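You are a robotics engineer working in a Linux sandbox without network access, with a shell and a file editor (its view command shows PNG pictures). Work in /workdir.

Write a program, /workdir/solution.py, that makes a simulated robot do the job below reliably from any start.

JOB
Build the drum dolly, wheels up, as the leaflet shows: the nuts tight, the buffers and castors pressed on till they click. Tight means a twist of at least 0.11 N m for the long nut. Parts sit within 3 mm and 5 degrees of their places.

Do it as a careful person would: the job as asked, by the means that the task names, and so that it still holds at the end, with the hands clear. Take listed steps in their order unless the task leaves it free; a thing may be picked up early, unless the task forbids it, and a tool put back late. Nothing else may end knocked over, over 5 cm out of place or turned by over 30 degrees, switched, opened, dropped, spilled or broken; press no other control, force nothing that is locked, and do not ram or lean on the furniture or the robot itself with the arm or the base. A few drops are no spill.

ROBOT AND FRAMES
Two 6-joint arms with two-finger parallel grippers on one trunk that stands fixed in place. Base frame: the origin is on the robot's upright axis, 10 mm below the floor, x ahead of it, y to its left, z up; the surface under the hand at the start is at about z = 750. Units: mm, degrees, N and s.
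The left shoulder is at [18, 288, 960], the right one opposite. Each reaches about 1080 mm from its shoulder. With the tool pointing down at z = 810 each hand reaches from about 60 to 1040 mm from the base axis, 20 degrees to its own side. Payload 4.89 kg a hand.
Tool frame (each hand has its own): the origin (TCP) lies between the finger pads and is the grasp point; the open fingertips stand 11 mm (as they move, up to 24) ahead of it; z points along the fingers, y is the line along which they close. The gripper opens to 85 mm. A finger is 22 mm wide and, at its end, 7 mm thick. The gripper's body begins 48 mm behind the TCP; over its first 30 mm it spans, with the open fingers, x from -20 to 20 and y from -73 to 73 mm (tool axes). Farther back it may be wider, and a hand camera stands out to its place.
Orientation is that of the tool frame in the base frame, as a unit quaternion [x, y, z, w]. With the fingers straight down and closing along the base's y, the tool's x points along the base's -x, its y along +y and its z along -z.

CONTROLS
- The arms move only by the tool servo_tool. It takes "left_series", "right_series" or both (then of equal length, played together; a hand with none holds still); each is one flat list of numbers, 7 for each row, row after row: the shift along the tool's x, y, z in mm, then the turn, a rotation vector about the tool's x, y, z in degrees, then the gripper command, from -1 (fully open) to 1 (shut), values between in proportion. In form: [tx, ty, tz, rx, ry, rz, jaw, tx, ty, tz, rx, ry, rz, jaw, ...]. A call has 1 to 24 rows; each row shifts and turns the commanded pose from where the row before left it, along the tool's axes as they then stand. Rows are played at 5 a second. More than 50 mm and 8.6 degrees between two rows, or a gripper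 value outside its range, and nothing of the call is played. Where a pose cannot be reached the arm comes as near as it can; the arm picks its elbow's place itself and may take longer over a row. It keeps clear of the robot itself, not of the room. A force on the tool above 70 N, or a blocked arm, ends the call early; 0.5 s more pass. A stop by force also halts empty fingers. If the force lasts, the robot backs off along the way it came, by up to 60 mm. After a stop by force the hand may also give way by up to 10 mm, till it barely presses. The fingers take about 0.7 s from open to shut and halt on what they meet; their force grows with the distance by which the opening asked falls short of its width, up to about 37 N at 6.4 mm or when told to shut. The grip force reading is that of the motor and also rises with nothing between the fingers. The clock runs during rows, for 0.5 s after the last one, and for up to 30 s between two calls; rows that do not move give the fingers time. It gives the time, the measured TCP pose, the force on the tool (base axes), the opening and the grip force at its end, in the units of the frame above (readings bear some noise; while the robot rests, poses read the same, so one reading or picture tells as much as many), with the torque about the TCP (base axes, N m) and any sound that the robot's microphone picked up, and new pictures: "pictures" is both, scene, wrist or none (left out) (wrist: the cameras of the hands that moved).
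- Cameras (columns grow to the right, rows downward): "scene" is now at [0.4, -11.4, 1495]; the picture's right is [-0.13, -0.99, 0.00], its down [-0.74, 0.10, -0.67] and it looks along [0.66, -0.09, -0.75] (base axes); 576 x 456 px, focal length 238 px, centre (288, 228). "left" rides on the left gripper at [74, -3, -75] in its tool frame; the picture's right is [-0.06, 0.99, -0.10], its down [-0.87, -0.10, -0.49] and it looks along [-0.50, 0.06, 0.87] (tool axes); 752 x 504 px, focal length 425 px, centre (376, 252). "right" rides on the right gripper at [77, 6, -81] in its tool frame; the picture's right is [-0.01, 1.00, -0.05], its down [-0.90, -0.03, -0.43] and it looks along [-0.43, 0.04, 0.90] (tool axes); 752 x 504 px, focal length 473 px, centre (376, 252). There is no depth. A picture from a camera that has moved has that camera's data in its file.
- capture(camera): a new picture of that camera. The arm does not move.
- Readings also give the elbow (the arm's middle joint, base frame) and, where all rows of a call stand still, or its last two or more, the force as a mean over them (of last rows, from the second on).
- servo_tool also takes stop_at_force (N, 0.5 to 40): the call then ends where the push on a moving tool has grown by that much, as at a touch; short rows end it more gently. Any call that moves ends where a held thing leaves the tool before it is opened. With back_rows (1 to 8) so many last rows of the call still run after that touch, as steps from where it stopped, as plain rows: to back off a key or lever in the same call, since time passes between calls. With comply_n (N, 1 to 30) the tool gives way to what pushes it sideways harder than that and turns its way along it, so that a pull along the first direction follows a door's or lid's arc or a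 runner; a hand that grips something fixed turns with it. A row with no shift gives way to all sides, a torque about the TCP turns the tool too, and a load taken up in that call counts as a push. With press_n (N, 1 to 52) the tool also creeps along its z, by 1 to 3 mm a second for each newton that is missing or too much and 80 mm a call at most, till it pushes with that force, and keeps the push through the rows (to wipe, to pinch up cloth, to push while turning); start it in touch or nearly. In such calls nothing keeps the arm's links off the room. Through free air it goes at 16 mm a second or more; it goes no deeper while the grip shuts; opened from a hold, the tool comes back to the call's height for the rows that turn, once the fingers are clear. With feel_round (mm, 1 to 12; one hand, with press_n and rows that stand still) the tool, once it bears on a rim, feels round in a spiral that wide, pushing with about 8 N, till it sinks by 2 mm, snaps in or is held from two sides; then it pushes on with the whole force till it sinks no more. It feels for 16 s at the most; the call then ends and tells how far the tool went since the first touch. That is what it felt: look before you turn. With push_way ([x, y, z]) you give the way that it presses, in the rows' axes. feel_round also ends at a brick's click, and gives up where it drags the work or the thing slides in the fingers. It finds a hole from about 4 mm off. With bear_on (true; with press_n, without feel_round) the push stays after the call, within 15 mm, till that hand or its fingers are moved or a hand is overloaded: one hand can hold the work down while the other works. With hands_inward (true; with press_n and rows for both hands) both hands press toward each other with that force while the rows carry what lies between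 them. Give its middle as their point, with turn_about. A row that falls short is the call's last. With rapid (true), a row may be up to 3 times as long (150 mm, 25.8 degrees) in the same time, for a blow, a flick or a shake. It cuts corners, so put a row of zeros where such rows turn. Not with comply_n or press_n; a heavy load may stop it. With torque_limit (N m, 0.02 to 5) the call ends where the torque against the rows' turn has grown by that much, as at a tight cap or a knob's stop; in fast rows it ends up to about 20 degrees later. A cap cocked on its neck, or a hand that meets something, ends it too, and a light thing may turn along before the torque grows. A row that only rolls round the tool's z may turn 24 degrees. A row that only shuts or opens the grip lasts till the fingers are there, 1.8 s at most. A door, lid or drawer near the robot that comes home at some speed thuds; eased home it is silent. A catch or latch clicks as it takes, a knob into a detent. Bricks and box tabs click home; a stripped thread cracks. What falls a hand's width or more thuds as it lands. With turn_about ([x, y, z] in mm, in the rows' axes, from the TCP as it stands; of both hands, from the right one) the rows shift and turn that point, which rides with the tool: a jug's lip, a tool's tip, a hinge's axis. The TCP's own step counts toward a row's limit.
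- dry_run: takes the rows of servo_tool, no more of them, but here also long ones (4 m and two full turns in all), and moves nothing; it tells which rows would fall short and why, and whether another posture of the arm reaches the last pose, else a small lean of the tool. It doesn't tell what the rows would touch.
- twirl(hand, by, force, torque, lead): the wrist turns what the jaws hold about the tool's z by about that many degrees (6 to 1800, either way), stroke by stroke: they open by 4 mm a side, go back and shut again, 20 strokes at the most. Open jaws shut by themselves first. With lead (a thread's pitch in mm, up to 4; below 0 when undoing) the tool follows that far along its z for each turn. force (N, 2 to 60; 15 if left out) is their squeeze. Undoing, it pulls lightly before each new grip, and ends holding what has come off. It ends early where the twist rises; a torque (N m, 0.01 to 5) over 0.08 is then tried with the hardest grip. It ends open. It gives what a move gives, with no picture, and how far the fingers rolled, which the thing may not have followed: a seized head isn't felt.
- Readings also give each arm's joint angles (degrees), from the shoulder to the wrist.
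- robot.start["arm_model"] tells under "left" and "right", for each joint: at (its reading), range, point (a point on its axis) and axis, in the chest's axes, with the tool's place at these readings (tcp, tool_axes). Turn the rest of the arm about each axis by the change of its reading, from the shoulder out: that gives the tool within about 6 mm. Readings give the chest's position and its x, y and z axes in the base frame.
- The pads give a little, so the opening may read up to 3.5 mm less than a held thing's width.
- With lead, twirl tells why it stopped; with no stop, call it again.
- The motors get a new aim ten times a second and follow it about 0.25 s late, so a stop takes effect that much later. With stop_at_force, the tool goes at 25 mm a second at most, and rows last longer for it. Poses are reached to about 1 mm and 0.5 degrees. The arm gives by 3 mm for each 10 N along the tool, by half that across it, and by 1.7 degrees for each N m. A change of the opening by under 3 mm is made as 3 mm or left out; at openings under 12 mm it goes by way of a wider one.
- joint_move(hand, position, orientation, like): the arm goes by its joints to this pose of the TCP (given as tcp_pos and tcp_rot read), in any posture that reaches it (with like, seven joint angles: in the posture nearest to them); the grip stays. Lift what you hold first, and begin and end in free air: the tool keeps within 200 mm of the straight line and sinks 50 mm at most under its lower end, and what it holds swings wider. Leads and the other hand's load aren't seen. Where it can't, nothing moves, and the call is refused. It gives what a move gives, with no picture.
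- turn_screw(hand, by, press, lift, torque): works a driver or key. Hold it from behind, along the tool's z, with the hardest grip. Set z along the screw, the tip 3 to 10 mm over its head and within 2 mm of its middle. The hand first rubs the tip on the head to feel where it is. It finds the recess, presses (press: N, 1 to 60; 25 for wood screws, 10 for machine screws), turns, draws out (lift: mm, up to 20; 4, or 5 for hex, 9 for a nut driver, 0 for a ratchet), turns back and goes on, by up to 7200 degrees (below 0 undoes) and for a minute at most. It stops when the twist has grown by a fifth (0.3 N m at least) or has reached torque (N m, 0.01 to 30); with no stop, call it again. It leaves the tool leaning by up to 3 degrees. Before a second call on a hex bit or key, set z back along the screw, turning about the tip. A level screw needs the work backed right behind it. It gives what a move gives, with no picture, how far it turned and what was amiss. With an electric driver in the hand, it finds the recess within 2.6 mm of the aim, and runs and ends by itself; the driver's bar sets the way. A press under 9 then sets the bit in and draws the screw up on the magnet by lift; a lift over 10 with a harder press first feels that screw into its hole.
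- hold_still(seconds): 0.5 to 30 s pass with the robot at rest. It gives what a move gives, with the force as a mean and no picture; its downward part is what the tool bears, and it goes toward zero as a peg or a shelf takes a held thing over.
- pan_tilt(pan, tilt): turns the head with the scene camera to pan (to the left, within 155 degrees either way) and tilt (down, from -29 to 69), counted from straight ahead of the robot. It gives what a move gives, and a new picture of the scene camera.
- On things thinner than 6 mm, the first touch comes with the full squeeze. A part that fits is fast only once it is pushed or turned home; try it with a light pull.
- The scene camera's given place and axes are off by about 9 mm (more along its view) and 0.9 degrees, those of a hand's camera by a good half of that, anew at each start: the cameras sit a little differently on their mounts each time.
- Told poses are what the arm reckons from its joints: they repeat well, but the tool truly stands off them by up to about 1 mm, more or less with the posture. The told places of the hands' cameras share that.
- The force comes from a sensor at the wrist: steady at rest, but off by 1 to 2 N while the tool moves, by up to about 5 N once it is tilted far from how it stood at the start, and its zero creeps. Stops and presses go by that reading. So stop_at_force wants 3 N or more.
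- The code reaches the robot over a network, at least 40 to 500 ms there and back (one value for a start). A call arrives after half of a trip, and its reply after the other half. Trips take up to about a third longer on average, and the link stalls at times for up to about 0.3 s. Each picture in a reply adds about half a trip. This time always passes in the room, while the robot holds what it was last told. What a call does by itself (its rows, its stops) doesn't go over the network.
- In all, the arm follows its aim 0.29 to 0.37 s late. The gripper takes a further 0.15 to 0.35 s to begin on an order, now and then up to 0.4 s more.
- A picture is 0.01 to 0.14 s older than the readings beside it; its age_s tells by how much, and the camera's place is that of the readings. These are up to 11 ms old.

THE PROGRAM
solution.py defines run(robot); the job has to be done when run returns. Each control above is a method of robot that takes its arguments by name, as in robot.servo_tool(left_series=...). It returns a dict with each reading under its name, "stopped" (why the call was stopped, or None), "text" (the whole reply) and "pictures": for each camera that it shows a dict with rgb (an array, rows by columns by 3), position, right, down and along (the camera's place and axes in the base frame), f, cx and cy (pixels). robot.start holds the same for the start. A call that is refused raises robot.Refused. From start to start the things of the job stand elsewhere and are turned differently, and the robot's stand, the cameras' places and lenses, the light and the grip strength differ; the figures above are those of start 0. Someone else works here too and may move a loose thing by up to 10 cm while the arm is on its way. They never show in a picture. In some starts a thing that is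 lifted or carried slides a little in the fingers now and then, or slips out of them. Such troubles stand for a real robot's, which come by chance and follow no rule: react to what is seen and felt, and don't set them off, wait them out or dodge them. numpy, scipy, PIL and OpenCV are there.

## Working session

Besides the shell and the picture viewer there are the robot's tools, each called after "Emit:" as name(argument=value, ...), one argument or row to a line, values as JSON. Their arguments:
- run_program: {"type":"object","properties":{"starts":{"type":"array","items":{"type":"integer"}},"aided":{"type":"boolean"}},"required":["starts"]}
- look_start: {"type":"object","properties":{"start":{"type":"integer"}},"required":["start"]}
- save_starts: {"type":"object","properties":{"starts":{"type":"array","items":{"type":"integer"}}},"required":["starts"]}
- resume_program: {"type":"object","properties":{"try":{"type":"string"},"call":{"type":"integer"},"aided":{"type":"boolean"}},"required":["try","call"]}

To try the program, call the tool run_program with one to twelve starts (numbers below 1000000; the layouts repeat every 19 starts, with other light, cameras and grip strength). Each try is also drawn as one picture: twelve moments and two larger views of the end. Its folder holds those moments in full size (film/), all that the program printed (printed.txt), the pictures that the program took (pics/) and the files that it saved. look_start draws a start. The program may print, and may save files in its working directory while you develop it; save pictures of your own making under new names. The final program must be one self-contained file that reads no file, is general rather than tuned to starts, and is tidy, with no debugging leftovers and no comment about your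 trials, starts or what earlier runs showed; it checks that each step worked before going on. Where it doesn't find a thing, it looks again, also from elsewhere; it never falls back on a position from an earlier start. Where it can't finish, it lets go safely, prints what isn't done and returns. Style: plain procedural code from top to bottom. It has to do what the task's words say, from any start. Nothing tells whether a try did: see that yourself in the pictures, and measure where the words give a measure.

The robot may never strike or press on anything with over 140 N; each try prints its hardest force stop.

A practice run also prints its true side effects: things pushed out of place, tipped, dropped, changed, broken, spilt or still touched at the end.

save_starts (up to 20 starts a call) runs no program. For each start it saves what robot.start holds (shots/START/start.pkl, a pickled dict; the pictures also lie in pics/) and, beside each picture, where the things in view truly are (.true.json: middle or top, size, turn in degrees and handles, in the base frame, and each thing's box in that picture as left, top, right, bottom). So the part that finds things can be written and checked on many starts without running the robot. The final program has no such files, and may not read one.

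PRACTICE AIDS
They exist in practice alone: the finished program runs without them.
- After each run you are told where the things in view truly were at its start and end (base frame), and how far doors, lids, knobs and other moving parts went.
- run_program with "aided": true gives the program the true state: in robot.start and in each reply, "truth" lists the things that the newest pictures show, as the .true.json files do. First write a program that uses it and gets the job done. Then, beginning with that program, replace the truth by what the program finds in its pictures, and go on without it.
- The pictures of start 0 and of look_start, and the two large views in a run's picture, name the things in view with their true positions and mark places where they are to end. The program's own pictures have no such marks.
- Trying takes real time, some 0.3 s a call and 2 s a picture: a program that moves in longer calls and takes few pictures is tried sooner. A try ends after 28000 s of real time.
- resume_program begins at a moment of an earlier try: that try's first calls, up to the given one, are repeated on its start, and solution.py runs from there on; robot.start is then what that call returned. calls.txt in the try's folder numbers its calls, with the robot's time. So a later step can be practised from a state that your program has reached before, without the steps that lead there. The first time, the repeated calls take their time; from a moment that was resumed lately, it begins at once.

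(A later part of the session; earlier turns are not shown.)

```bash
cd /workdir && cat src/e_arm.py src/f_plan.py src/g_survey.py
```

```text
# ---------------------------------------------------------------- the arms

class Trouble(Exception):
    """A step did not go as planned; the caller looks again and tries anew."""


def call(control, **arguments):
    try:
        reply = getattr(world.robot, control)(**arguments)
    except world.robot.Refused as refusal:
        raise Trouble(f"{control} was refused: {refusal}") from None
    if "left_tcp_pos" in reply:
        world.reading = reply
    world.clicks += any(sound in str(reply.get("heard")) for sound in ("snap", "click"))
    return reply


def tool(hand):
    reading = world.reading
    return frame(reading[hand + "_tcp_pos"], Rotation.from_quat(reading[hand + "_tcp_rot"]).as_matrix())


def opening(hand):
    return world.reading[hand + "_width"]


def fingertip(width):
    """How far the fingertips stand ahead of the TCP at this opening."""
    return min(24.0, np.sqrt(57.2 ** 2 - (min(width, 85) / 2 - 5) ** 2) - 32.2)


def read_arm(start, hand):
    model = start["arm_model"][hand]
    chest = frame(start["chest position"], np.array(start["chest axes"]).T)
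    axes = unit(np.array(model["axis"]) @ chest[:3, :3].T)
    return Record(at=np.array(model["at"]), limits=np.array(model["range"]), points=apply(chest, model["point"]),
                  axes=axes, tool=chest @ frame(model["tcp"], np.array(model["tool_axes"]).T))


def forward(arm, angles):
    """The tool's pose, and a point on and the direction of each joint's axis."""
    turns = Rotation.from_rotvec(arm.axes * (angles - arm.at)[:, None], degrees=True).as_matrix()
    axes, origin, points, directions = np.eye(3), np.zeros(3), [], []
    for point, axis, rotation in zip(arm.points, arm.axes, turns):
        points.append(origin + axes @ point)
        directions.append(axes @ axis)
        axes = axes @ rotation
        origin = points[-1] - axes @ point
    return frame(origin, axes) @ arm.tool, np.array(points), np.array(directions)


def joints_for(hand, pose, angles=None):
    """Joint angles, elbow up, that give this pose with room to spare; None if there are none."""
    arm = world.arms[hand]
    follow = angles is not None
    angles = np.array(angles if follow else arm.at, float)
    for _ in range(40):
        now, points, directions = forward(arm, angles)
        error = np.r_[pose[:3, 3] - now[:3, 3], 300 * np.radians(now[:3, :3] @ turn_between(now, pose))]
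        if length(error) < 0.5:
            if not follow:
                angles[6] = wrap(angles[6])
            spare = np.array([5, 3, -1, 14, 5, 5, 6]) * (0.5 if follow else 1)
            inside = np.all((angles > arm.limits[:, 0] + spare) & (angles < arm.limits[:, 1] - spare))
            return angles if inside and 20 < angles[5] < 160 else None
        jacobian = np.c_[np.cross(directions, now[:3, 3] - points), 300 * directions]
        step = np.degrees(jacobian @ np.linalg.solve(jacobian.T @ jacobian + 100 * np.eye(6), error))
        angles += step * min(1, 25 / np.abs(step).max())
        angles[3] = max(angles[3], 4)
    return None


def between(a, b, t):
    return frame(a[:3, 3] + t * (b[:3, 3] - a[:3, 3]), a[:3, :3] @ turn(turn_between(a, b), t))


def line(a, b, step=45.0, count=1):
    """Poses from a to b, without a, each one row of the servo from the last."""
    count = int(np.ceil(max(count, length(b[:3, 3] - a[:3, 3]) / step, length(turn_between(a, b)) / 8.2)))
    return [between(a, b, (k + 1) / count) for k in range(count)]


def play(paths, **options):
    """Moves each hand along its poses, one row each; the lists are equally long."""
    rows = {}
    for hand, path in paths.items():
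        jaw = float(np.clip(1 - world.jaws[hand] / 42.5, -1, 1))
        rows[hand] = [[*(inverse(a) @ b)[:3, 3].round(3), *turn_between(a, b).round(3), jaw]
                      for a, b in zip([tool(hand), *path], path)]
    for first in range(0, max(map(len, rows.values())), 24):
        reply = call("servo_tool", **options, **{hand + "_series": np.ravel(series[first:first + 24]).tolist()
                                                 for hand, series in rows.items()})
        if reply["stopped"]:
            break
    return reply


def follow_path(hand, waypoints, step=45.0, rest=2, **options):
    path = [tool(hand)]
    for pose in waypoints:
        path += line(path[-1], pose, step)
    return play({hand: path[1:] + path[-1:] * rest}, **options)


def move(hand, *waypoints, step=45.0, rest=2):
    """A move through free air, which nothing should stop."""
    reply = follow_path(hand, waypoints, step, rest)
    if reply["stopped"]:
        raise Trouble(f"the {hand} hand was stopped: {reply['stopped']}")


def set_jaws(hand, width):
    world.jaws[hand] = width
    return play({hand: [tool(hand)] * 2})


# ---------------------------------------------------------------- keeping clear

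@lru_cache
def hand_balls(width):
    """Balls (x, y, z, radius) in the tool's frame that cover the hand at this opening."""
    tip, half = fingertip(width), width / 2
    finger = [(x, half + y, tip - back, 0) for back, thick in ((0, 7), (5, 10), (10, 13), (18, 14), (26, 14), (34, 14))
              for x in (-11, -5.5, 0, 5.5, 11) for y in (0, thick)]
    finger += [(x, half + 8, tip - 46, 9) for x in (-11, 0, 11)]
    finger += [(0, half + 23, tip - 50, 12), (0, half / 2 + 42, -52, 15), (0, 60, -74, 16), (0, 16, -68, 22)]
    body = [(0, 0, z, 42) for z in (-120, -150, -180, -210, -242, -272)]
    body += [(-40, 0, -103, 27), (82, 0, -98, 26), (55, 0, -115, 12)]
    return np.vstack([finger, np.array(finger) * [1, -1, 1, 1], body])


def gap_to(points, radii, things):
    """The smallest distance from the balls to the things, erring on the small side; 50 at most."""
    gap = 50.0
    for thing in things:
        local = to_shape(thing, points)
        for body in [thing.shape, *thing.shape.solids]:
            near = (np.linalg.norm(local - body.middle, axis=1) - body.radius) * thing.scale - radii < gap
            if body is thing.shape:
                if not near.any():
                    break
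            elif near.any():
                heights = (local[near] @ body.planes[:, :3].T + body.planes[:, 3]).max(1)
                gap = min(gap, np.min(heights * thing.scale - radii[near]))
    return gap


def obstacles(*but):
    return [thing for thing in (world.wall, world.leaflet, world.pan, *world.woodwork, *world.parts)
            if not any(thing is b for b in but)]


def hand_gap(pose, width, things):
    """The hand's distance from the things; its bulky parts get a margin."""
    balls = hand_balls(round(width))
    return gap_to(apply(pose, balls[:, :3]), balls[:, 3] * 1.15, things)


def hand_height(pose, width):
    balls = hand_balls(round(width))
    return np.min(balls[:, :3] @ pose[2, :3] - balls[:, 3] * 1.15) + pose[2, 3] - world.table


def arm_gap(hand, angles, things):
    joints = forward(world.arms[hand], angles)[1]
    points = np.array([joints[5], joints[4], *np.linspace(joints[4], joints[3], 6)[1:]])
    radii = np.full(len(points), 72.0)
    return min(gap_to(points, radii, things), np.min(points[:, 2] - radii) - world.table)


def reaches(hand, pose):
    angles = joints_for(hand, pose)
    return angles is not None and arm_gap(hand, angles, obstacles()) > 0


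def route(hand, goal, height, drawn_in):
    """Up, across at this height and down, the upper corners drawn toward the shoulder; None if not clear."""
    arm, start = world.arms[hand], tool(hand)
    angles, final = np.array(world.reading[hand + "_joint angles"]), joints_for(hand, goal)
    if final is None:
        return None
    corners = []
    for pose in (start, goal):
        outward = (pose[:3, 3] - arm.points[0]) * [1, 1, 0]
        back = np.clip(length(outward) - 600, 0, drawn_in)
        corners.append(shifted(pose, max(0, height - pose[2, 3]) * Z - back * unit(outward)))
    count = int(np.ceil(max(length(corners[1][:3, 3] - corners[0][:3, 3]) / 44, np.abs(final - angles).max() / 7, 1)))
    across = [frame(between(*corners, t)[:3, 3], forward(arm, angles + t * (final - angles))[0][:3, :3])
              for t in np.arange(1, count) / count]
    path = [start]
    for pose in [corners[0], *across, corners[1], goal]:
        if not np.allclose(pose, path[-1]):
            path += line(path[-1], pose)
    load = world.loads[hand]
    things = obstacles(load.part if load else None)
    width = max(opening(hand), world.jaws[hand])

    def room(pose):
        gap = min(hand_gap(pose, width, things), hand_height(pose, width))
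        if load:
            points = apply(pose @ load.grip, load.part.shape.corners * world.scale)
            gap = min(gap, gap_to(points, np.zeros(len(points)), things), points[:, 2].min() - world.table)
        return gap

    ends = [(pose[:3, 3], room(pose)) for pose in (start, goal)]
    for before, pose in zip(path, path[1:]):
        angles = joints_for(hand, pose, angles)
        if angles is None or arm_gap(hand, angles, things) < -8:
            return None
        for probe in (between(before, pose, 0.5), pose):
            if room(probe) < min(15, *(gap - 2 + 0.1 * length(probe[:2, 3] - at[:2]) for at, gap in ends)):
                return None
    return path[1:] or [goal]


def find_route(hand, goal):
    for height, drawn_in in ((0, 0), (120, 0), (170, 0), (120, 60), (170, 120), (230, 200), (320, 300)):
        path = route(hand, goal, world.table + height, drawn_in)
        if path:
            return path
    return None


def rest_pose(hand):
    return frame((430, SIDE[hand] * 480, world.table + 260), pointing())


def go(hand, goal):
    path = find_route(hand, goal)
    if not path:
        raise Trouble(f"no clear way for the {hand} hand")
    move(hand, *path)
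    if length(tool(hand)[:3, 3] - goal[:3, 3]) > 8 or length(turn_between(tool(hand), goal)) > 3:
        raise Trouble(f"the {hand} hand fell short of its goal")


def park(hand):
    if length(tool(hand)[:3, 3] - rest_pose(hand)[:3, 3]) > 30:
        go(hand, rest_pose(hand))


def travel(hand, goal):
    """Takes the hand to the goal by a clear way, once the other hand is out of it."""
    park(OTHER[hand])
    go(hand, goal)


def by_nearness(spot):
    """Both hands, the handier one for this spot first; the one that is already out has a head start."""
    return sorted(HANDS, key=lambda hand: length(spot - world.arms[hand].points[0])
                  - 120 * (length(tool(hand)[:3, 3] - rest_pose(hand)[:3, 3]) > 30))


# ---------------------------------------------------------------- pictures and the cameras' mounts

# Tool poses of the left hand (x, y, z, yaw, pitch, roll) from which it sees its half of the bench,
# all well above it. The right hand mirrors them.
SURVEY = [(600, 170, 1080, 0, -25, 0), (600, 400, 1070, 20, -15, 10), (690, 420, 1060, 10, 12, 0),
          (700, 200, 1070, -15, 10, -10), (680, 260, 1040, -70, -10, 0), (680, 330, 1000, 70, -20, 0),
          (560, 320, 950, 0, 0, -20), (560, 170, 950, -60, 10, 0), (570, 300, 950, 0, -25, 0)]


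def make_view(hand, picture):
    axes = Rotation.from_matrix(np.array([picture["right"], picture["down"], picture["along"]]).T).as_matrix()
    told, rgb = frame(picture["position"], axes), np.asarray(picture["rgb"], np.uint8)
    width = opening(hand)
    fingers = [Record(shape=FINGER, scale=1.0, pose=tool(hand) @ frame(axes=turn(Z, half_turn))
                      @ frame((0, width / 2, fingertip(width)))) for half_turn in (0, 180)]
    return Record(hand=hand, rgb=rgb, tensor=edge_tensor(rgb), told=told, pose=told @ world.mounts[hand],
                  f=picture["f"], centre=np.array([picture["cx"], picture["cy"]]) - 0.5, screens=fingers)


def snap(hand):
    return make_view(hand, call("capture", camera=hand)["pictures"][hand])


def survey_pose(hand, x, y, z, yaw, pitch, roll):
    return frame((x, SIDE[hand] * y, z), pointing(SIDE[hand] * yaw, pitch, SIDE[hand] * roll))


def survey_views():
    views = []
    for station in SURVEY:
        goals = {hand: survey_pose(hand, *station) for hand in HANDS}
        count = max(len(line(tool(hand), goal)) for hand, goal in goals.items())
        play({hand: line(tool(hand), goal, count=count) + [goal] * 3 for hand, goal in goals.items()})
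        views += [snap(hand) for hand in HANDS]
    return views


def feature_pairs(views):
    """Rows of (view, other view, ray in the one, ray in the other) for spots that two views show."""
    sift, spots, rows = cv2.SIFT_create(2500, contrastThreshold=0.008, enable_precise_upscale=True), [], []
    for view in views:
        keys, descriptors = sift.detectAndCompute(cv2.cvtColor(view.rgb, cv2.COLOR_RGB2GRAY), None)
        small = np.array([key.size < 12 for key in keys])
        spots.append(((np.array([key.pt for key in keys])[small] - view.centre) / view.f, descriptors[small]))
    for i, j in product(range(len(views)), repeat=2):
        if i < j and length(views[i].told[:3, 3] - views[j].told[:3, 3]) > 20:
            rows += [[i, j, *spots[i][0][best.queryIdx], 1, *spots[j][0][best.trainIdx], 1]
                     for best, second in cv2.BFMatcher().knnMatch(spots[i][1], spots[j][1], k=2)
                     if best.distance < 0.8 * second.distance]
    return np.array(rows)


def calibrate(hand, views):
    """Finds how the camera truly sits on the hand: rays to the same spot must meet. Returns the spots."""
    pairs = feature_pairs(views)

    def meet(offset):
        poses = np.array([view.told for view in views]) @ frame(offset[:3], turn(offset[3:], 1))
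        first, second = poses[pairs[:, 0].astype(int)], poses[pairs[:, 1].astype(int)]
        a = np.einsum("nij,nj->ni", first[:, :3, :3], pairs[:, 2:5])
        b = np.einsum("nij,nj->ni", second[:, :3, :3], pairs[:, 5:8])
        base, normal = second[:, :3, 3] - first[:, :3, 3], np.cross(a, b)
        depths = np.array([np.sum(np.cross(base, ray) * normal, 1) for ray in (b, a)]) / np.sum(normal ** 2, 1)
        miss = np.sum(base * unit(normal), 1) / np.hypot(*depths) * views[0].f
        return miss, depths.min(0), first[:, :3, 3] + a * depths[0][:, None]

    offset = np.zeros(6)
    miss, depth, spots = meet(offset)
    pairs = pairs[(abs(miss) < 15) & (depth > 100) & (abs(spots[:, 2] - 875) < 175)]
    for noise in (3, 1, 0.4):
        offset = least_squares(lambda x: meet(x)[0], offset, loss="cauchy", f_scale=noise).x
    world.mounts[hand] = frame(offset[:3], turn(offset[3:], 1))
    for view in views:
        view.pose = view.told @ world.mounts[hand]
    miss, _, spots = meet(offset)
    return spots[abs(miss) < 0.7]


def look(target, distance=180, side=Z, unlike=(), hands=None):
    """A picture of the target from as near that side as a hand can get, and from elsewhere than earlier views."""
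    used = [view.pose[:3, 3] - target for view in unlike]
    blinds = [thing for thing in obstacles() if gap_to(target[None], np.zeros(1), [thing]) > 6]
    options = []
    for rank, hand in enumerate(hands or by_nearness(target)):
        camera, now = world.cameras[hand], tool(hand)
        for yaw, pitch, roll in product(range(-150, 151, 30), (-35, -20, 0, 15, 35), (-25, 0, 25)):
            axes = pointing(yaw, pitch, roll)
            sight = -axes @ camera[:3, :3] @ unit(np.array([0, -0.08, 1]))
            cost = (angle(sight, side) + 0.25 * length(turn_between(now, axes)) + 40 * rank
                    + 2 * sum(max(0, 35 - angle(sight, other)) for other in used))
            options += [(cost + extra / 4, hand, frame(target + sight * (distance + extra) - axes @ camera[:3, 3], axes))
                        for extra in (0, 50, 110)]
    for _, hand, pose in sorted(options, key=lambda option: option[0]):
        if (hand_height(pose, 85) > 55 and hand_gap(pose, 85, obstacles()) > 20
                and not hidden(target[None], (pose @ world.cameras[hand])[:3, 3], blinds)[0] and reaches(hand, pose)):
            if not world.loads[hand]:
                world.jaws[hand] = 85
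            if find_route(hand, pose):
                travel(hand, pose)
                return snap(hand)
    raise Trouble("a spot cannot be seen from anywhere")
```

```bash
cd /workdir && cat src/h_search.py src/i_bench.py
```

```text
# ---------------------------------------------------------------- searching for a thing near a spot

# How each kind can rest on a flat top, the handiest way first:
# (turn about x, then about y, the yaw after which it looks the same).
RESTING = {
    "leg": [(0, 0, 360), (0, -90, 360), (0, 90, 360), (90, 0, 360), (-90, 0, 360), (180, -5, 360)],
    "washer": [(0, 0, 1)],
    "nut": [(90, 0, 360), (0, 0, 60), (180, 0, 60)],
    "buffer": [(0, 0, 1), (90, 0, 360), (180, 0, 1)],
    "castor": [(94, 0, 360), (-94, 0, 360), (0, 59, 360), (0, -100, 360)],
}


def resting_turns(kind, step):
    return [turn(Z, yaw) @ turn(Y, pitch) @ turn(X, roll)
            for roll, pitch, period in RESTING[kind] for yaw in np.arange(0, period, step)]


def all_turns(kind, step=18):
    """Orientations about `step` degrees apart, leaving out those that look the same."""
    period = {"washer": 1, "buffer": 1, "nut": 60}.get(kind, 360)
    return [turn(Z, yaw) @ turn(Y, lean) @ turn(Z, spin) for lean in np.arange(step / 2, 180, step)
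            for yaw in np.arange(0, 360, step / np.sin(np.radians(lean))) for spin in np.arange(0, period, step)]


def resting(kind, axes, spot, scale=None):
    """A thing with these axes, its middle over the spot and its lowest point at the spot's height."""
    thing = new_part(kind, frame(axes=axes), scale)
    thing.pose[:3, 3] = spot - np.r_[middle(thing)[:2], from_shape(thing, thing.shape.corners)[:, 2].min()]
    return thing


def best_views(views, spot, count, others=()):
    """The nearest views in which nothing hides the spot."""
    probes = spot + 12 * np.array([X, -X, Y, -Y])
    seen = [np.sum(in_picture(view, project(view, probes)[0], 10)
                   & ~hidden(probes, view.pose[:3, 3], [*view.screens, *others])) for view in views]
    order = sorted(range(len(views)), key=lambda k: (-seen[k], length(views[k].pose[:3, 3] - spot)))
    return [views[k] for k in order[:count] if seen[k] >= 2]


@lru_cache(maxsize=None)
def outline(kind, direction):
    thing = new_part(kind, np.eye(4), 1.0)
    eye = thing.shape.middle + 300 * unit(np.array(direction))
    edges = facing_edges(thing.shape, eye)
    return edges[~hidden(edges[:, :3], eye, [thing])]


def edge_field(view, pixel, step, half):
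    """Around the pixel, in cells `step` pixels wide: each edge's normal as a doubled angle."""
    cells = pixel + step * np.dstack(np.meshgrid(*[np.arange(-half, half + 1)] * 2))
    corner = np.clip(cells[0, 0], 0, np.array(view.rgb.shape[1::-1]) - 2).astype(int)
    crop = tuple(slice(start, start + int(2 * half * step) + 2) for start in corner[::-1])
    xx, xy, yy = cv2.split(view.tensor[crop])
    field = cv2.merge([xx - yy, 2 * xy]) * (view.unexplained[crop] / (xx + yy + 3))[..., None]
    field = sample(cv2.GaussianBlur(field, (0, 0), 0.8 * step), cells - corner)
    return field - cv2.GaussianBlur(field, (0, 0), 4)


def search(guesses, views, span, lifts=(0,), cell=1.5):
    """Shifts each guess, by up to `span` sideways, to where its edges match best; returns them best first."""
    centre = np.mean([middle(guess) for guess in guesses], 0)
    shifts = np.array(list(product(*[np.arange(-span, span + 0.1, cell)] * 2, lifts)))
    size, patches = max(guess.shape.radius * guess.scale + length(middle(guess) - centre) for guess in guesses), []
    for view in views:
        pixel, depth = project(view, centre)
        step = cell * view.f / depth
        moved = np.round((project(view, centre + shifts)[0] - pixel) / step).astype(int)
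        reach, half = np.abs(moved).max(), int(1.5 * size / cell)
        windows = sliding_window_view(edge_field(view, pixel, step, half + reach), (2 * reach + 1,) * 2 + (2,))[:, :, 0]
        patches.append((view, pixel, step, half, windows, (moved + reach) @ [1, 2 * reach + 1]))
    for guess in guesses:
        scores, total = 0, 0
        for view, pixel, step, half, windows, where in patches:
            sight = unit(to_shape(guess, view.pose[:3, 3]) - guess.shape.middle)
            edges = outline(guess.kind, tuple(np.round(5 * sight)))
            pixels, normals, facing = edge_normals(view, from_shape(guess, edges[:, :3]),
                                                   edges[:, 3:6] @ guess.pose[:3, :3].T)
            columns, rows = np.clip(np.round((pixels - pixel) / step) + half, 0, 2 * half).astype(int).T
            (nx, ny), weights = normals.T, edges[:, 13] * facing
            wanted = (np.array([nx * nx - ny * ny, 2 * nx * ny]) * weights).astype(np.float32)
            both = wanted @ windows[rows, columns].reshape(len(rows), -1)
            scores, total = scores + (both[0, 0::2] + both[1, 1::2])[where], total + weights.sum()
        guess.score = scores.max() / total
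        guess.pose = shifted(guess.pose, shifts[scores.argmax()])
    return sorted(guesses, key=lambda guess: -guess.score)


def best_fit(guesses, views, shift, tilt, **options):
    for guess in guesses:
        guess.score = fit(guess, views, shift, tilt, **options)
    return max(guesses, key=lambda guess: guess.score)


# ---------------------------------------------------------------- the bench and what is on it

MAP = np.dstack(np.mgrid[360:1200:2.0, -700:700:2.0])


def silhouettes(view, things):
    mask = np.zeros(view.rgb.shape[:2], np.uint8)
    for thing in things:
        for body in thing.shape.solids:
            pixels, depth = project(view, from_shape(thing, np.vstack([body.corners, body.edges[:, :3]])))
            if np.sum(depth > 10) > 2:
                cv2.fillConvexPoly(mask, cv2.convexHull(pixels[depth > 10].round().astype(np.int32)), 1)
    return cv2.dilate(mask, np.ones((7, 7)))


def explain(view):
    """Blanks out the known parts, and the edges of the things on which others may lie."""
    mask = silhouettes(view, view.screens + world.parts + [world.leaflet])
    for thing in [world.bench, world.pan] + world.woodwork:
        points, directions, lengths = visible_edges(thing, view)
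        ends = [project(view, points + side * directions * lengths[:, None])[0] for side in (-0.5, 0.5)]
        cv2.polylines(mask, np.stack(ends, 1).round().astype(np.int32), False, 1, 7)
    view.unexplained = 1 - mask


def bench_tint(view):
    """The picture's colour cast, taken from the grey bench round the pan."""
    pixels = project(view, world.pan.pose[:3, 3] + np.mgrid[-140:141:10, -380:381:10, :1].reshape(3, -1).T)[0]
    columns, rows = pixels[in_picture(view, pixels)].astype(int).T
    colours = np.vstack([view.rgb[rows, columns] + 10.0, np.ones((20, 3))])
    return np.float32(np.median(colours / colours.mean(1, keepdims=True), 0))


def cue(view, kind):
    """Per pixel, 0 to 1: how much it looks like the kind. Steel shows as a huddle of edges that run all ways."""
    if kind in ("leg", "buffer", "wood"):
        red, green, blue = cv2.split(cv2.blur(view.rgb / bench_tint(view), (3, 3)))
        total = red + green + blue + 30
        colours = {"leg": blue - red > 0.18 * total, "buffer": red - green > 0.24 * total,
                   "wood": (red - blue > 0.07 * total) & (green - blue > 0.3 * (red - green))}
        return np.float32(colours[kind] * view.unexplained)
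    energy = view.tensor[..., 0] + view.tensor[..., 2]
    if kind == "edge":
        return energy ** 2 / (energy ** 2 + 25)
    edges = view.tensor * (view.unexplained * energy / (energy ** 2 + 16))[..., None]
    xx, xy, yy = cv2.split(cv2.blur(cv2.blur(edges, (25, 25)), (9, 9)))
    return 3 * (xx + yy - np.hypot(xx - yy, 2 * xy))


def from_above(views, images, height, screens):
    """The mean of the images as a map of the plane at that height over the bench."""
    total, cell_to_base = 0, np.array([[0, 2, MAP[0, 0, 0]], [2, 0, MAP[0, 0, 1]], [0, 0, world.table + height], [0, 0, 1]])
    for view, image in zip(views, images):
        lens = np.array([[view.f, 0, view.centre[0]], [0, view.f, view.centre[1]], [0, 0, 1]])
        seen = np.float32(1 - silhouettes(view, view.screens + screens))
        total = total + cv2.warpPerspective(cv2.merge([cv2.blur(image, (3, 3)) * seen, seen]),
                                            lens @ inverse(view.pose)[:3] @ cell_to_base, MAP.shape[1::-1],
                                            flags=cv2.INTER_LINEAR | cv2.WARP_INVERSE_MAP)
    return total[..., 0] / np.maximum(total[..., 1], 1.5)


def peak(chart):
    return MAP[np.unravel_index(chart.argmax(), chart.shape)]


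def find_bench_height(spots):
    """The lowest height at which many spots lie."""
    heights = np.sort(spots[:, 2])
    crowd = np.searchsorted(heights, heights + 1.5) - np.searchsorted(heights, heights - 1.5)
    level = heights[np.argmax(crowd > 0.35 * crowd.max())]
    for _ in range(5):
        level = np.median(heights[abs(heights - level) < 3])
    return level


def find_leaflet(views, spots):
    """The leaflet is the sloping plane on which most of the higher spots lie."""
    spots = spots[spots[:, 2] > world.table + 45] - world.table * Z
    feet = spots[:, :2] - np.outer(spots[:, 2], [0.485, 0])
    on_it = max((abs(ahead - at) < 3 for ahead in (feet @ turn(Z, yaw)[:2, 0] for yaw in np.arange(-12, 12, 0.5))
                 for at in ahead[::3]), key=np.sum)
    slant, ahead = np.polyfit(feet[on_it, 1], feet[on_it, 0], 1)
    guesses = [new_part("leaflet", frame([ahead + slant * y, y, world.table], turn(Z, heading([1, -slant]))), scale)
               for y in np.mean(np.percentile(feet[on_it, 1], [3, 97])) + np.arange(-150, 150, 3)
               for scale in np.arange(0.92, 1.2, 0.02)]
    rules = SHAPES["leaflet"].edges
    rules = rules[(abs(rules[:, 0] - 0.485 * rules[:, 2]) < 1) & (rules[:, 2] < 140)]
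    points, scores = np.array([from_shape(guess, rules[:, :3]) for guess in guesses]), 0
    for view in views:
        nx, ny = edge_normals(view, points[len(points) // 2], rules[:, 3:6] @ guesses[0].pose[:3, :3].T)[1].T
        strength, parallel = edge_strength(sample(cv2.GaussianBlur(view.tensor, (0, 0), 1.5), project(view, points)[0]), nx, ny)
        scores = scores + np.sum(parallel ** 3 * strength ** 2 / (strength ** 2 + 1), 1)
    return best_fit([guesses[k] for k in np.argsort(-scores)[:3]], views, (5, 5, 0), (0, 0, 2), start=3, stretch=0.02)


def find_pan(views, scales):
    """The pan's rim is a ring of edges; its pins then tell how it is turned."""
    edges = from_above(views, [cue(view, "edge") for view in views], PAN_TOP, [world.leaflet])
    radii = np.hypot(*np.mgrid[-180:181:2.0, -180:181:2.0])
    rings = {scale: (radii - 139 * scale) / 2.5 for scale in scales}
    rings = {scale: cv2.filter2D(edges, -1, np.exp(-off ** 2 / 2) - np.exp(-off ** 2 / 18) / 3)
             for scale, off in rings.items()}
    scale = max(rings, key=lambda scale: rings[scale].max())
    spot = np.r_[peak(rings[scale]), world.table]
    pan = new_part("pan", frame(spot), scale)
    views = sorted(views, key=lambda view: -len(visible_edges(pan, view)[0]))[:10]
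    stretch = 0.02 * (len(scales) > 1)
    fit(pan, views, (5, 5, 0), 0, start=3, stretch=stretch)
    pan = max((new_part("pan", pan.pose @ frame(axes=turn(Z, yaw)), pan.scale) for yaw in np.arange(-45, 45, 1.0)),
              key=lambda guess: agreement(guess, views))
    pan.score = fit(pan, views, (5, 5, 0), (0, 0, 3), stretch=stretch)
    return pan


def find_bench(views):
    """The bench's top and the wall behind it, from the straight edges round the pan."""
    edges = from_above(views, [cue(view, "edge") for view in views], 0, [world.leaflet, world.pan]).ravel()
    places = MAP.reshape(-1, 2) - world.pan.pose[:2, 3]

    def edge(direction, nearest, farthest, beside):
        ahead, aside = (places @ turn(Z, direction)[:2, :2]).T
        inside = (ahead > nearest) & (ahead < farthest) & (aside > beside[0]) & (aside < beside[1])
        rows = ((ahead[inside] - nearest) / 2).astype(int)
        profile = np.bincount(rows, np.sqrt(edges[inside] + 0.01)) / np.maximum(np.bincount(rows), 1)
        profile = np.convolve(profile, [-1, -1, 0, 0, 1, 2, 1, 0, 0, -1, -1], "valid")
        return profile.max(), nearest + 2 * profile.argmax() + 11

    yaw = max(np.arange(-12, 12, 0.25), key=lambda yaw: edge(yaw, 250, 500, (-600, 600)))
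    back, front = edge(yaw, 250, 500, (-600, 600))[1], edge(yaw + 180, 130, 280, (-400, 400))[1]
    left, right = edge(yaw + 90, 340, 600, (-back, front))[1], edge(yaw - 90, 340, 600, (-front, back))[1]
    pose = frame(world.pan.pose[:3, 3], turn(Z, yaw))
    return [Record(kind=kind, pose=pose, scale=1.0, shape=union([body]))
            for kind, body in (("bench", box((-front, back), (-right, left), (-1, 0))),
                               ("wall", box((back, back + 300), (-900, 900), (0, 900))))]


def inside_bench(places):
    """How far the places (x, y) are from the bench's nearest edge; negative outside it."""
    local = (places - world.bench.pose[:2, 3]) @ world.bench.pose[:2, :2]
    corners = world.bench.shape.corners[:, :2]
    return np.minimum(local - corners.min(0), corners.max(0) - local).min(-1)


def find_woodwork(views):
    """The ribbed strip for the washers and the drilled block for the castors."""
    wood = from_above(views, [cue(view, "wood") for view in views], 14, [world.leaflet])
    wood = cv2.morphologyEx(np.uint8((wood > 0.5) & (inside_bench(MAP) > 12)), cv2.MORPH_CLOSE, np.ones((7, 7)))
    count, labels = cv2.connectedComponents(wood)
    found = []
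    for places in (MAP[labels == label] for label in range(1, count)):
        if len(places) > 600:
            spot, yaw = np.r_[places.mean(0), world.table], heading(np.linalg.eigh(np.cov(places.T))[1][:, 1])
            near = best_views(views, spot, 6)
            guesses = [search([resting(kind, turn(Z, yaw + off) @ turn(X, roll), spot, scale)
                               for off in (-3, -1.5, 0, 1.5, 3) for scale in np.arange(0.9, 1.16, 0.025)],
                              near, 24, cell=2)[0] for kind, roll in (("strip", 0), ("block", 0), ("block", 90))]
            found.append(best_fit(guesses, near, (5, 5, 0), (0, 0, 3), start=3, stretch=0.02))
    return sorted(found, key=lambda thing: -thing.score)[:2]
```

```bash
cd /workdir && cat src/j_parts.py src/k_grasp.py
```

```text
# ---------------------------------------------------------------- finding the parts

ORDER = ("leg", "washer", "nut", "buffer", "castor")

# The share of a part's edges that must be seen for it to count as found.
FOUND = {"leg": 0.45, "buffer": 0.5, "washer": 0.55, "castor": 0.38, "nut": 0.42, "pan": 0.3}

# Kinds that the same cue points to.
SORTS = (("leg",), ("buffer",), ("castor", "nut", "washer"))


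def missing(kind):
    return 4 - sum(part.kind == kind for part in world.parts)


def seated(kind):
    return {part.seat: part for part in world.parts if part.kind == kind and part.seat is not None}


def seat_pose(kind, seat):
    """Where the part sits on the pan once it is home."""
    if kind == "castor":
        leg = seated("leg")[seat]
        return frame(from_shape(leg, [SOCKET_AT, 0, SOCKET_TOP]), turn(Z, heading(leg.pose[:, 0])))
    radius, degrees = (122.2, 90 * seat) if kind == "buffer" else (72, 90 * seat + 45)
    height = PAN_TOP + {"washer": LEG_TOP, "nut": LEG_TOP + WASHER_TOP + NUT_HALF}.get(kind, 0)
    return world.pan.pose @ frame(on_pan(radius, degrees, height) * world.scale, turn(Z, degrees))


def set_pan(pose):
    """The pan is now at this pose, and with it all that is on it."""
    for part in world.parts:
        if part.seat is not None:
            part.pose = pose @ inverse(world.pan.pose) @ part.pose
    world.pan.pose = pose


def refit(thing, views, rise=0.5, start=2.0):
    """Updates a resting thing's pose from the views; False if they don't show it there."""
    tilt = 5 if thing.kind == "castor" or not thing.flat else 0
    trial = new_part(thing.kind, thing.pose, thing.scale)
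    score = fit(trial, views, (5, 5, rise), (tilt, tilt, 8), start=start, others=obstacles(thing))
    if score < 0.7 * FOUND[thing.kind]:
        return False
    if thing is world.pan:
        set_pan(trial.pose)
    thing.pose = trial.pose
    return True


def supports(kind, spot):
    """(height of a top near the spot, the orientations that a part of this kind may have on it)."""
    turns = resting_turns(kind, min(15, 400 / SHAPES[kind].radius))
    tops = [(world.table, turns)]
    for thing in [world.pan] + world.woodwork:
        if gap_to(np.array([[*spot[:2], world.table + 4]]), np.zeros(1), [thing]) < 12:
            top = world.table + thing.scale * (PAN_TOP if thing is world.pan else thing.shape.corners[:, 2].max())
            tops.append((top, turns))
            if (kind, thing.kind) == ("castor", "block"):
                tops.append((top - STEM * world.scale, [turn(Z, yaw) for yaw in range(0, 360, 10)]))
    return tops


def identify(kind, spot, views, askew):
    """The part of this kind that best explains the views near the spot, lying flat or anyhow."""
    others, radius = obstacles(), SHAPES[kind].radius
    if askew:
        guesses = search([resting(kind, axes, np.r_[spot[:2], world.table]) for axes in all_turns(kind)],
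                         views[:4], 8 + radius / 2, np.arange(0, 64, 2.0), cell=2)[:16]
        part = best_fit([best_fit(guesses, views, 5, 10, start=3, others=others)], views, 5, 10, others=others)
        part.flat = False
        return part
    guesses = [guess for height, turns in supports(kind, spot) for guess in
               search([resting(kind, axes, np.r_[spot[:2], height]) for axes in turns], views, 12 + radius / 2)[:4]]
    tilt = 4 if kind == "castor" else 0
    return best_fit(guesses, views, (5, 5, 0.5), (tilt, tilt, 8), others=others)


def try_spot(kinds, spot, views, askew=False, leniency=1.0):
    """Adds the part at the spot to the known ones, if it is one of these kinds."""
    views = best_views(views, spot, 5, [world.leaflet])
    for kind in filter(missing, kinds if len(views) > 1 else ()):
        part = identify(kind, spot, views, askew)
        if (part.score > FOUND[kind] * leniency + 0.1 * askew * (kind in ("nut", "washer"))
                and gap_to(middle(part)[None], np.zeros(1), obstacles()) > -1
                and all(length(middle(part) - middle(other)) > 12 for other in world.parts if other.kind == kind)):
            world.parts.append(part)
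            return True
    return False


def likely_spots(kind, views):
    """Spots, the likeliest first, where the views show something like this kind that no known thing explains."""
    for view in views:
        explain(view)
    images, heights = [cue(view, kind) for view in views], (15, 45)
    charts = np.array([cv2.GaussianBlur(from_above(views, images, height, [world.leaflet]), (0, 0), 4)
                       for height in heights])
    ahead = (MAP - world.bench.pose[:2, 3]) @ world.bench.pose[:2, 0] - world.bench.shape.middle[0]
    on_a_top = abs(ahead) < np.ptp(world.bench.shape.corners[:, 0]) / 2
    chart, spots = charts.max(0) * on_a_top * np.interp(inside_bench(MAP), [-110, -40, 10, 25], [0, 0.4, 0.4, 1]), []
    while chart.max() > 0.03 and len(spots) < 16:
        spots.append(np.r_[peak(chart), world.table + heights[charts.argmax(0).flat[chart.argmax()]]])
        chart[np.linalg.norm(MAP - spots[-1][:2], axis=2) < 28] = 0
    return spots


def find_flat_parts(views):
    for view in views:
        explain(view)
    for strip in world.woodwork:
        for rib in strip.shape.solids[1:]:
            try_spot(["washer"], from_shape(strip, rib.middle), views)
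    for kinds in SORTS:
        barren, known = [], -1
        while any(map(missing, kinds)) and len(world.parts) > known:
            known = len(world.parts)
            for spot in likely_spots(kinds[0], views):
                fresh = all(length((spot - other)[:2]) > 12 for other in barren)
                if fresh and gap_to(spot[None], np.zeros(1), world.parts[known:]) > 40:
                    if not try_spot(kinds, spot, views):
                        barren.append(spot)


def hunt(kinds, views, leniency):
    """Takes closer looks at the spots that are still unexplained, for dim parts and those that lean on something."""
    visited = []
    while any(map(missing, kinds)) and len(visited) < 6:
        spots = [spot for spot in likely_spots(kinds[0], views)
                 if all(length((spot - other)[:2]) > 25 for other in visited)]
        if not spots:
            return
        visited.append(spots[0])
        close = []
        for _ in range(3):
            close.append(look(spots[0], 210, unlike=close))
            explain(close[-1])
        views += close
        if not try_spot(kinds, spots[0], views, leniency=leniency):
            try_spot(kinds, spots[0], views, askew=True, leniency=leniency)


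def fill_gaps(views):
    """Adds views till every part of the bench has been seen from several sides."""
    low, high = world.bench.shape.corners.min(0) + 55, world.bench.shape.corners.max(0) - 55
    probes = from_shape(world.bench, list(product(np.linspace(low[0], high[0], 5), np.linspace(low[1], high[1], 8), [15])))
    probes = [probe for probe in probes if gap_to(probe[None], np.zeros(1), [world.leaflet]) > 15]
    for _ in range(10):
        seen = [[view for view in best_views(views, probe, 3, [world.leaflet]) if length(view.pose[:3, 3] - probe) < 430]
                for probe in probes]
        worst = min(range(len(probes)), key=lambda k: len(seen[k]))
        if len(seen[worst]) == 3:
            return
        views.append(look(probes[worst], 270, unlike=seen[worst]))


def learn_bench():
    """Calibrates the cameras, and measures the bench, the leaflet and the kit's scale."""
    views = survey_views()
    spots = np.vstack([calibrate(hand, [view for view in views if view.hand == hand]) for hand in HANDS])
    world.cameras = {view.hand: inverse(tool(view.hand)) @ view.pose for view in views[-2:]}
    world.table = find_bench_height(spots)
    world.leaflet = find_leaflet(views, spots)
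    world.pan = find_pan(views, np.arange(0.88, 1.16, 0.015))
    if world.pan.score < FOUND["pan"]:
        raise Trouble("the pan was not found")
    world.scale = world.pan.scale
    world.bench, world.wall = find_bench(views)
    return views


def take_stock(views, kind, leniency=1.0):
    """Finds the pan and all loose things anew; `kind` is the one being mounted."""
    pan = find_pan(views, [world.scale])
    if pan.score < 0.7 * FOUND["pan"]:
        raise Trouble("the pan was not found")
    quarters = round((heading(world.pan.pose[:, 0]) - heading(pan.pose[:, 0])) / 90)
    set_pan(pan.pose @ frame(axes=turn(Z, 90 * quarters)))
    fill_gaps(views)
    earlier, world.parts, world.woodwork = world.parts, [part for part in world.parts if part.done], []
    for view in views:
        explain(view)
    world.woodwork = find_woodwork(views)
    for seat in set(range(4)) - set(seated(kind)):
        adopt(kind, seat, views)
    find_flat_parts(views)
    for kinds in SORTS:
        hunt(kinds, views, leniency)
    for part, old in product(world.parts, earlier):
        if part.kind == old.kind and length(middle(part) - middle(old)) < 15:
            part.failures = old.failures


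def adopt(kind, seat, views):
    """Looks whether a part already stands on this seat."""
    place = shifted(seat_pose(kind, seat), PROUD[kind] * Z)
    guesses = [new_part(kind, place @ frame(axes=turn(Z, yaw))) for yaw in range(0, {"castor": 360, "nut": 60}.get(kind, 1), 15)]
    part = best_fit(guesses, best_views(views, middle(guesses[0]), 5), 3, (3, 3, 10), start=3, others=obstacles())
    if part.score > FOUND[kind] and length(part.pose[:3, 3] - place[:3, 3]) < 3 + PROUD[kind]:
        part.seat = seat
        world.parts.append(part)


def bore_evidence(nut, end, views):
    """Above zero if the views show a bore in that end of the nut, below zero if they show none."""
    bore = Record(shape=Record(**{**vars(nut.shape), "edges": ring(4.2, end * NUT_HALF * Z, end * Z)}),
                  pose=nut.pose, scale=nut.scale)
    return sum((agreement(bore, [view], obstacles(nut)) - 0.35) * len(visible_edges(bore, view, obstacles(nut))[0])
               * max(0, end * unit(to_shape(nut, view.pose[:3, 3]))[2] - 0.3) for view in views)


def inspect(part):
    """Measures a loose part from close by; of a nut, it also finds the open end."""
    spot = middle(part)
    views = [look(spot)]
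    if part.kind == "nut" and abs(part.pose[2, 2]) < 0.9:
        nearer = np.sign(part.pose[:3, 2] @ (world.arms[views[0].hand].points[0] - spot))
        sides = [end * nearer * part.pose[:3, 2] + Z for end in (1, -1)]
    else:
        sides = [Z]
    for side in sides:
        views.append(look(spot, side=side, unlike=views))
        if not refit(part, views, rise=0.5 if part.flat else 3, start=3):
            raise Trouble(f"a {part.kind} is no longer where it was")
        if part.kind == "nut":
            evidence = bore_evidence(part, 1, views) - bore_evidence(part, -1, views)
            if evidence > 0:
                part.pose = part.pose @ frame(axes=turn(X, 180))
            if abs(evidence) > 1:
                break
    return views


# ---------------------------------------------------------------- choosing a grasp

def spokes(step, half_turn=180):
    return [turn(Z, degrees) @ X for degrees in range(0, half_turn, step)]


# Where the jaws can pinch each kind: (point, direction of closing, width, best depth from the fingertips, cost).
PINCHES = {
    "leg": [([x, 0, 9], Y, 26, 6, abs(x - 11) / 8) for x in (11, -4, 26, -20, 42, -34, 54)]
           + [([x, 0, 8], Z, 16, 7, 5 + abs(x - 11) / 8) for x in (11, -10)],
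    "washer": [([0, 0, 1.5], way, 26, 4.5, 0) for way in spokes(15)],
    "nut": [([0, 0, 2], way, 17 if k % 2 else 19.5, 8, 0 if k % 2 else 1) for k, way in enumerate(spokes(30))],
    "buffer": [([0, 0, 13], way, 43.2, 8, 0) for way in spokes(15)],
    "castor": [(WHEEL, turn(Y, degrees) @ X, 40, 10, abs(degrees) / 8) for degrees in range(-45, 76, 15)]
              + [(WHEEL, Y, 23.1, 10, 0), ([6, 0, 21], Y, 23.1, 8, 2), ([2, 0, 14], Y, 25, 8, 4)]
              + [([0, 0, 4.5], way, 28, 8, 8) for way in spokes(30)]
              + [([0, 0, -13], way, 10, 6, 16) for way in spokes(30)],
}

# The farthest that the fingers may lean from straight down.
MAX_LEAN = 62


def lean_cost(axes):
    return (angle(axes[:3, 2], -Z) / 22) ** 2


def clear_of(pose, by):
    """The pose drawn back, as nearly upward as the jaws allow."""
    return shifted(pose, by * unit(Z - pose[2, 1] * pose[:3, 1]))


def finger_room(pose, width, part, things):
    """(cost of the closeness to other things, opening) for the best opening round the part; None if none is clear."""
    if hand_height(pose, width) < (0.2 if part.kind == "washer" else 1.3):
        return None
    options = []
    for margin, cost in ((7, 0), (4.5, 1), (2.5, 4)):
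        wide = width + 2 * margin
        gap = hand_gap(pose, wide, things)
        if gap > 0.2 and hand_height(pose, wide) > 0.2 and hand_gap(pose, wide, [part]) > margin - 2.4:
            gap = min(gap, hand_gap(pose, width, things), *(hand_gap(clear_of(pose, by), wide, things) for by in (10, 25)))
            if gap > 0.2:
                options.append((cost + 0.4 * max(0, 6 - gap) ** 2, wide))
            if gap > 5:
                break
    return min(options, default=None)


def grasp_ideas(part, upward):
    """Ways to hold the part so that one of its directions `upward` can then be turned up, the handiest first."""
    ideas = []
    for point, way, width, depth, cost in PINCHES[part.kind]:
        closing = part.pose[:3, :3] @ way
        down = unit(closing[2] * closing - Z)
        for lean, flip in product((0, 15, -15, 30, -30, 38, -38, 45, -45, 52, -52, 60, -60), (1, -1)):
            along = turn(closing, lean) @ down
            leans = [angle(along, -Z), min(angle(along, -part.pose[:3, :3] @ up) for up in upward)]
            if max(leans) < MAX_LEAN:
                axes = np.c_[np.cross(flip * closing, along), flip * closing, along]
                ideas.append(Record(point=np.array(point), axes=axes, width=width * part.scale, depth=depth,
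                                    cost=cost + sum((lean / 22) ** 2 for lean in leans)))
    return sorted(ideas, key=lambda idea: idea.cost)


def work_out(idea, part):
    """(cost, tool pose, opening) with the pads as well placed on the part as there is room for; None if no room."""
    best, things = None, obstacles(part)
    pads = sorted((abs(depth - idea.depth) * 0.6 + abs(aside) / 6, depth, aside)
                  for depth in {idea.depth, 7, 5.5, 4, 2.5, 1} for aside in (0, 4, -4)
                  if 0.2 * idea.depth < depth <= idea.depth and (depth > 3 or part.kind == "washer"))
    for cost, depth, aside in pads:
        if best and best[0] <= cost:
            break
        pose = frame(from_shape(part, idea.point) + idea.axes @ [aside, 0, depth - fingertip(idea.width)], idea.axes)
        room = finger_room(pose, idea.width, part, things)
        if room and (not best or cost + room[0] < best[0]):
            best = (cost + room[0], pose, room[1])
    return best


def wrist_cost(hand, axes):
    """Grows as the camera's side of the hand is turned away from the front."""
    return (heading(np.cross(axes[:3, 1], Z)) / 90) ** 2


def plan_transfer(part, goals):
    """The best hand and grasp to take the part to one of the goals (pose, cost, rise); None if there is none."""
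    best, things = Record(cost=np.inf), obstacles(part)
    hands = by_nearness(middle(part))
    for idea in grasp_ideas(part, np.unique([goal.pose[2, :3].round(3) for goal in goals], axis=0)):
        if idea.cost > best.cost - 1:
            break
        nominal = frame(from_shape(part, idea.point) - 16 * idea.axes[:, 2], idea.axes)
        able = [hand for hand in hands if reaches(hand, nominal)]
        grasp = able and work_out(idea, part)
        for hand in able if grasp else ():
            cost, pose, wide = grasp
            cost += idea.cost + wrist_cost(hand, pose) + 4 * hands.index(hand) + 3 * part.failures * world.dice.random()
            if cost >= best.cost or not (reaches(hand, pose) and reaches(hand, clear_of(pose, 45))):
                continue
            ends = [(goal.pose @ inverse(part.pose) @ pose, goal) for goal in goals]
            ends = sorted(((cost + goal.cost[hand] + wrist_cost(hand, end), end, goal) for end, goal in ends
                           if angle(end[:3, 2], -Z) < MAX_LEAN), key=lambda option: option[0])
            for total, end, goal in ends:
                if total >= best.cost - 0.5:
                    break
                room = reaches(hand, end) and finger_room(end, idea.width, new_part(part.kind, goal.pose), things)
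                if room and total + room[0] / 4 < best.cost and reaches(hand, shifted(end, goal.rise * Z)):
                    best = Record(cost=total + room[0] / 4, hand=hand, grip=inverse(pose) @ part.pose, goal=goal,
                                  point=idea.point, width=idea.width, openings=(wide, room[1]))
    return best if best.cost < np.inf else None


# How far above home a part stands before it is fastened, and how far above that it first meets its stud, pin or socket.
PROUD = {"leg": 0, "washer": 0, "nut": 7.3, "buffer": 1.2, "castor": 1.3}
ENTRY = {"leg": STUD_TOP - PAN_TOP, "washer": STUD_TOP - PAN_TOP - LEG_TOP, "nut": 5.5,
         "buffer": RIM_PIN_TOP - PAN_TOP - 1.2, "castor": STEM - 1.3}


def seat_goals(part):
    """The free seats, with each way that the part may be turned there; those far from a hand are served first."""
    kind, goals = part.kind, []
    for seat, yaw in product(set(range(4)) - set(seated(kind)), [0] if kind == "leg" else range(-180, 180, 30)):
        pose = seat_pose(kind, seat) @ frame((PROUD[kind] + 8 * (kind == "washer")) * Z, turn(Z, yaw))
        swivel = 4 + abs(yaw) / 30 if kind == "castor" and yaw else 0
        goals.append(Record(pose=pose, seat=seat, yaw=yaw, rise=ENTRY[kind] * world.scale + 22,
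                            cost={hand: swivel + max(0, 950 - length(pose[:3, 3] - world.arms[hand].points[0])) / 200
                                  for hand in HANDS}))
    return goals


def free_spots(part, hands):
    """Clear spots on the bench, the best first, that these hands reach easily."""
    taken = np.uint8(inside_bench(MAP) < 15)
    for thing in obstacles(part):
        corners = (from_shape(thing, thing.shape.corners)[:, :2] - MAP[0, 0])[:, ::-1] / 2
        cv2.fillConvexPoly(taken, cv2.convexHull(corners.astype(np.int32)), 1)
    room = 2 * cv2.distanceTransform(1 - taken, cv2.DIST_L2, 5) - part.shape.radius * part.scale
    stretch = np.max([np.linalg.norm(MAP - world.arms[hand].points[0, :2], axis=2) for hand in hands], 0)
    chart = np.minimum(room, 35) - 0.25 * np.maximum(stretch - 770, 0) - 0.02 * np.linalg.norm(MAP - middle(part)[:2], axis=2)
    chart[room < 4], spots = -np.inf, []
    while len(spots) < 3 and chart.max() > -np.inf:
        spots.append(np.r_[peak(chart), world.table])
        chart[np.linalg.norm(MAP - spots[-1][:2], axis=2) < 70] = -np.inf
    return spots


def bench_goals(part, hands):
    """Places on the bench from which the part will be easier to mount: upright, else with its top toward the robot."""
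    goals = []
    for (order, spot), (rank, (roll, pitch, _)) in product(enumerate(free_spots(part, hands)), enumerate(RESTING[part.kind])):
        for yaw in range(0, 360, 30):
            axes = turn(Z, yaw) @ turn(Y, pitch) @ turn(X, roll)
            for spin in range(0, 360 if roll == 90 else 1, {"nut": 60, "buffer": 30}.get(part.kind, 360)):
                cost = 2 * order + 8 * rank + 4 * (1 + axes[0, 2]) + 2 * (part.kind == "leg") * abs(axes[1, 0])
                goals.append(Record(pose=resting(part.kind, axes @ turn(Z, spin), spot + Z).pose, seat=None, rise=35,
                                    cost=dict.fromkeys(HANDS, cost)))
    return goals
```

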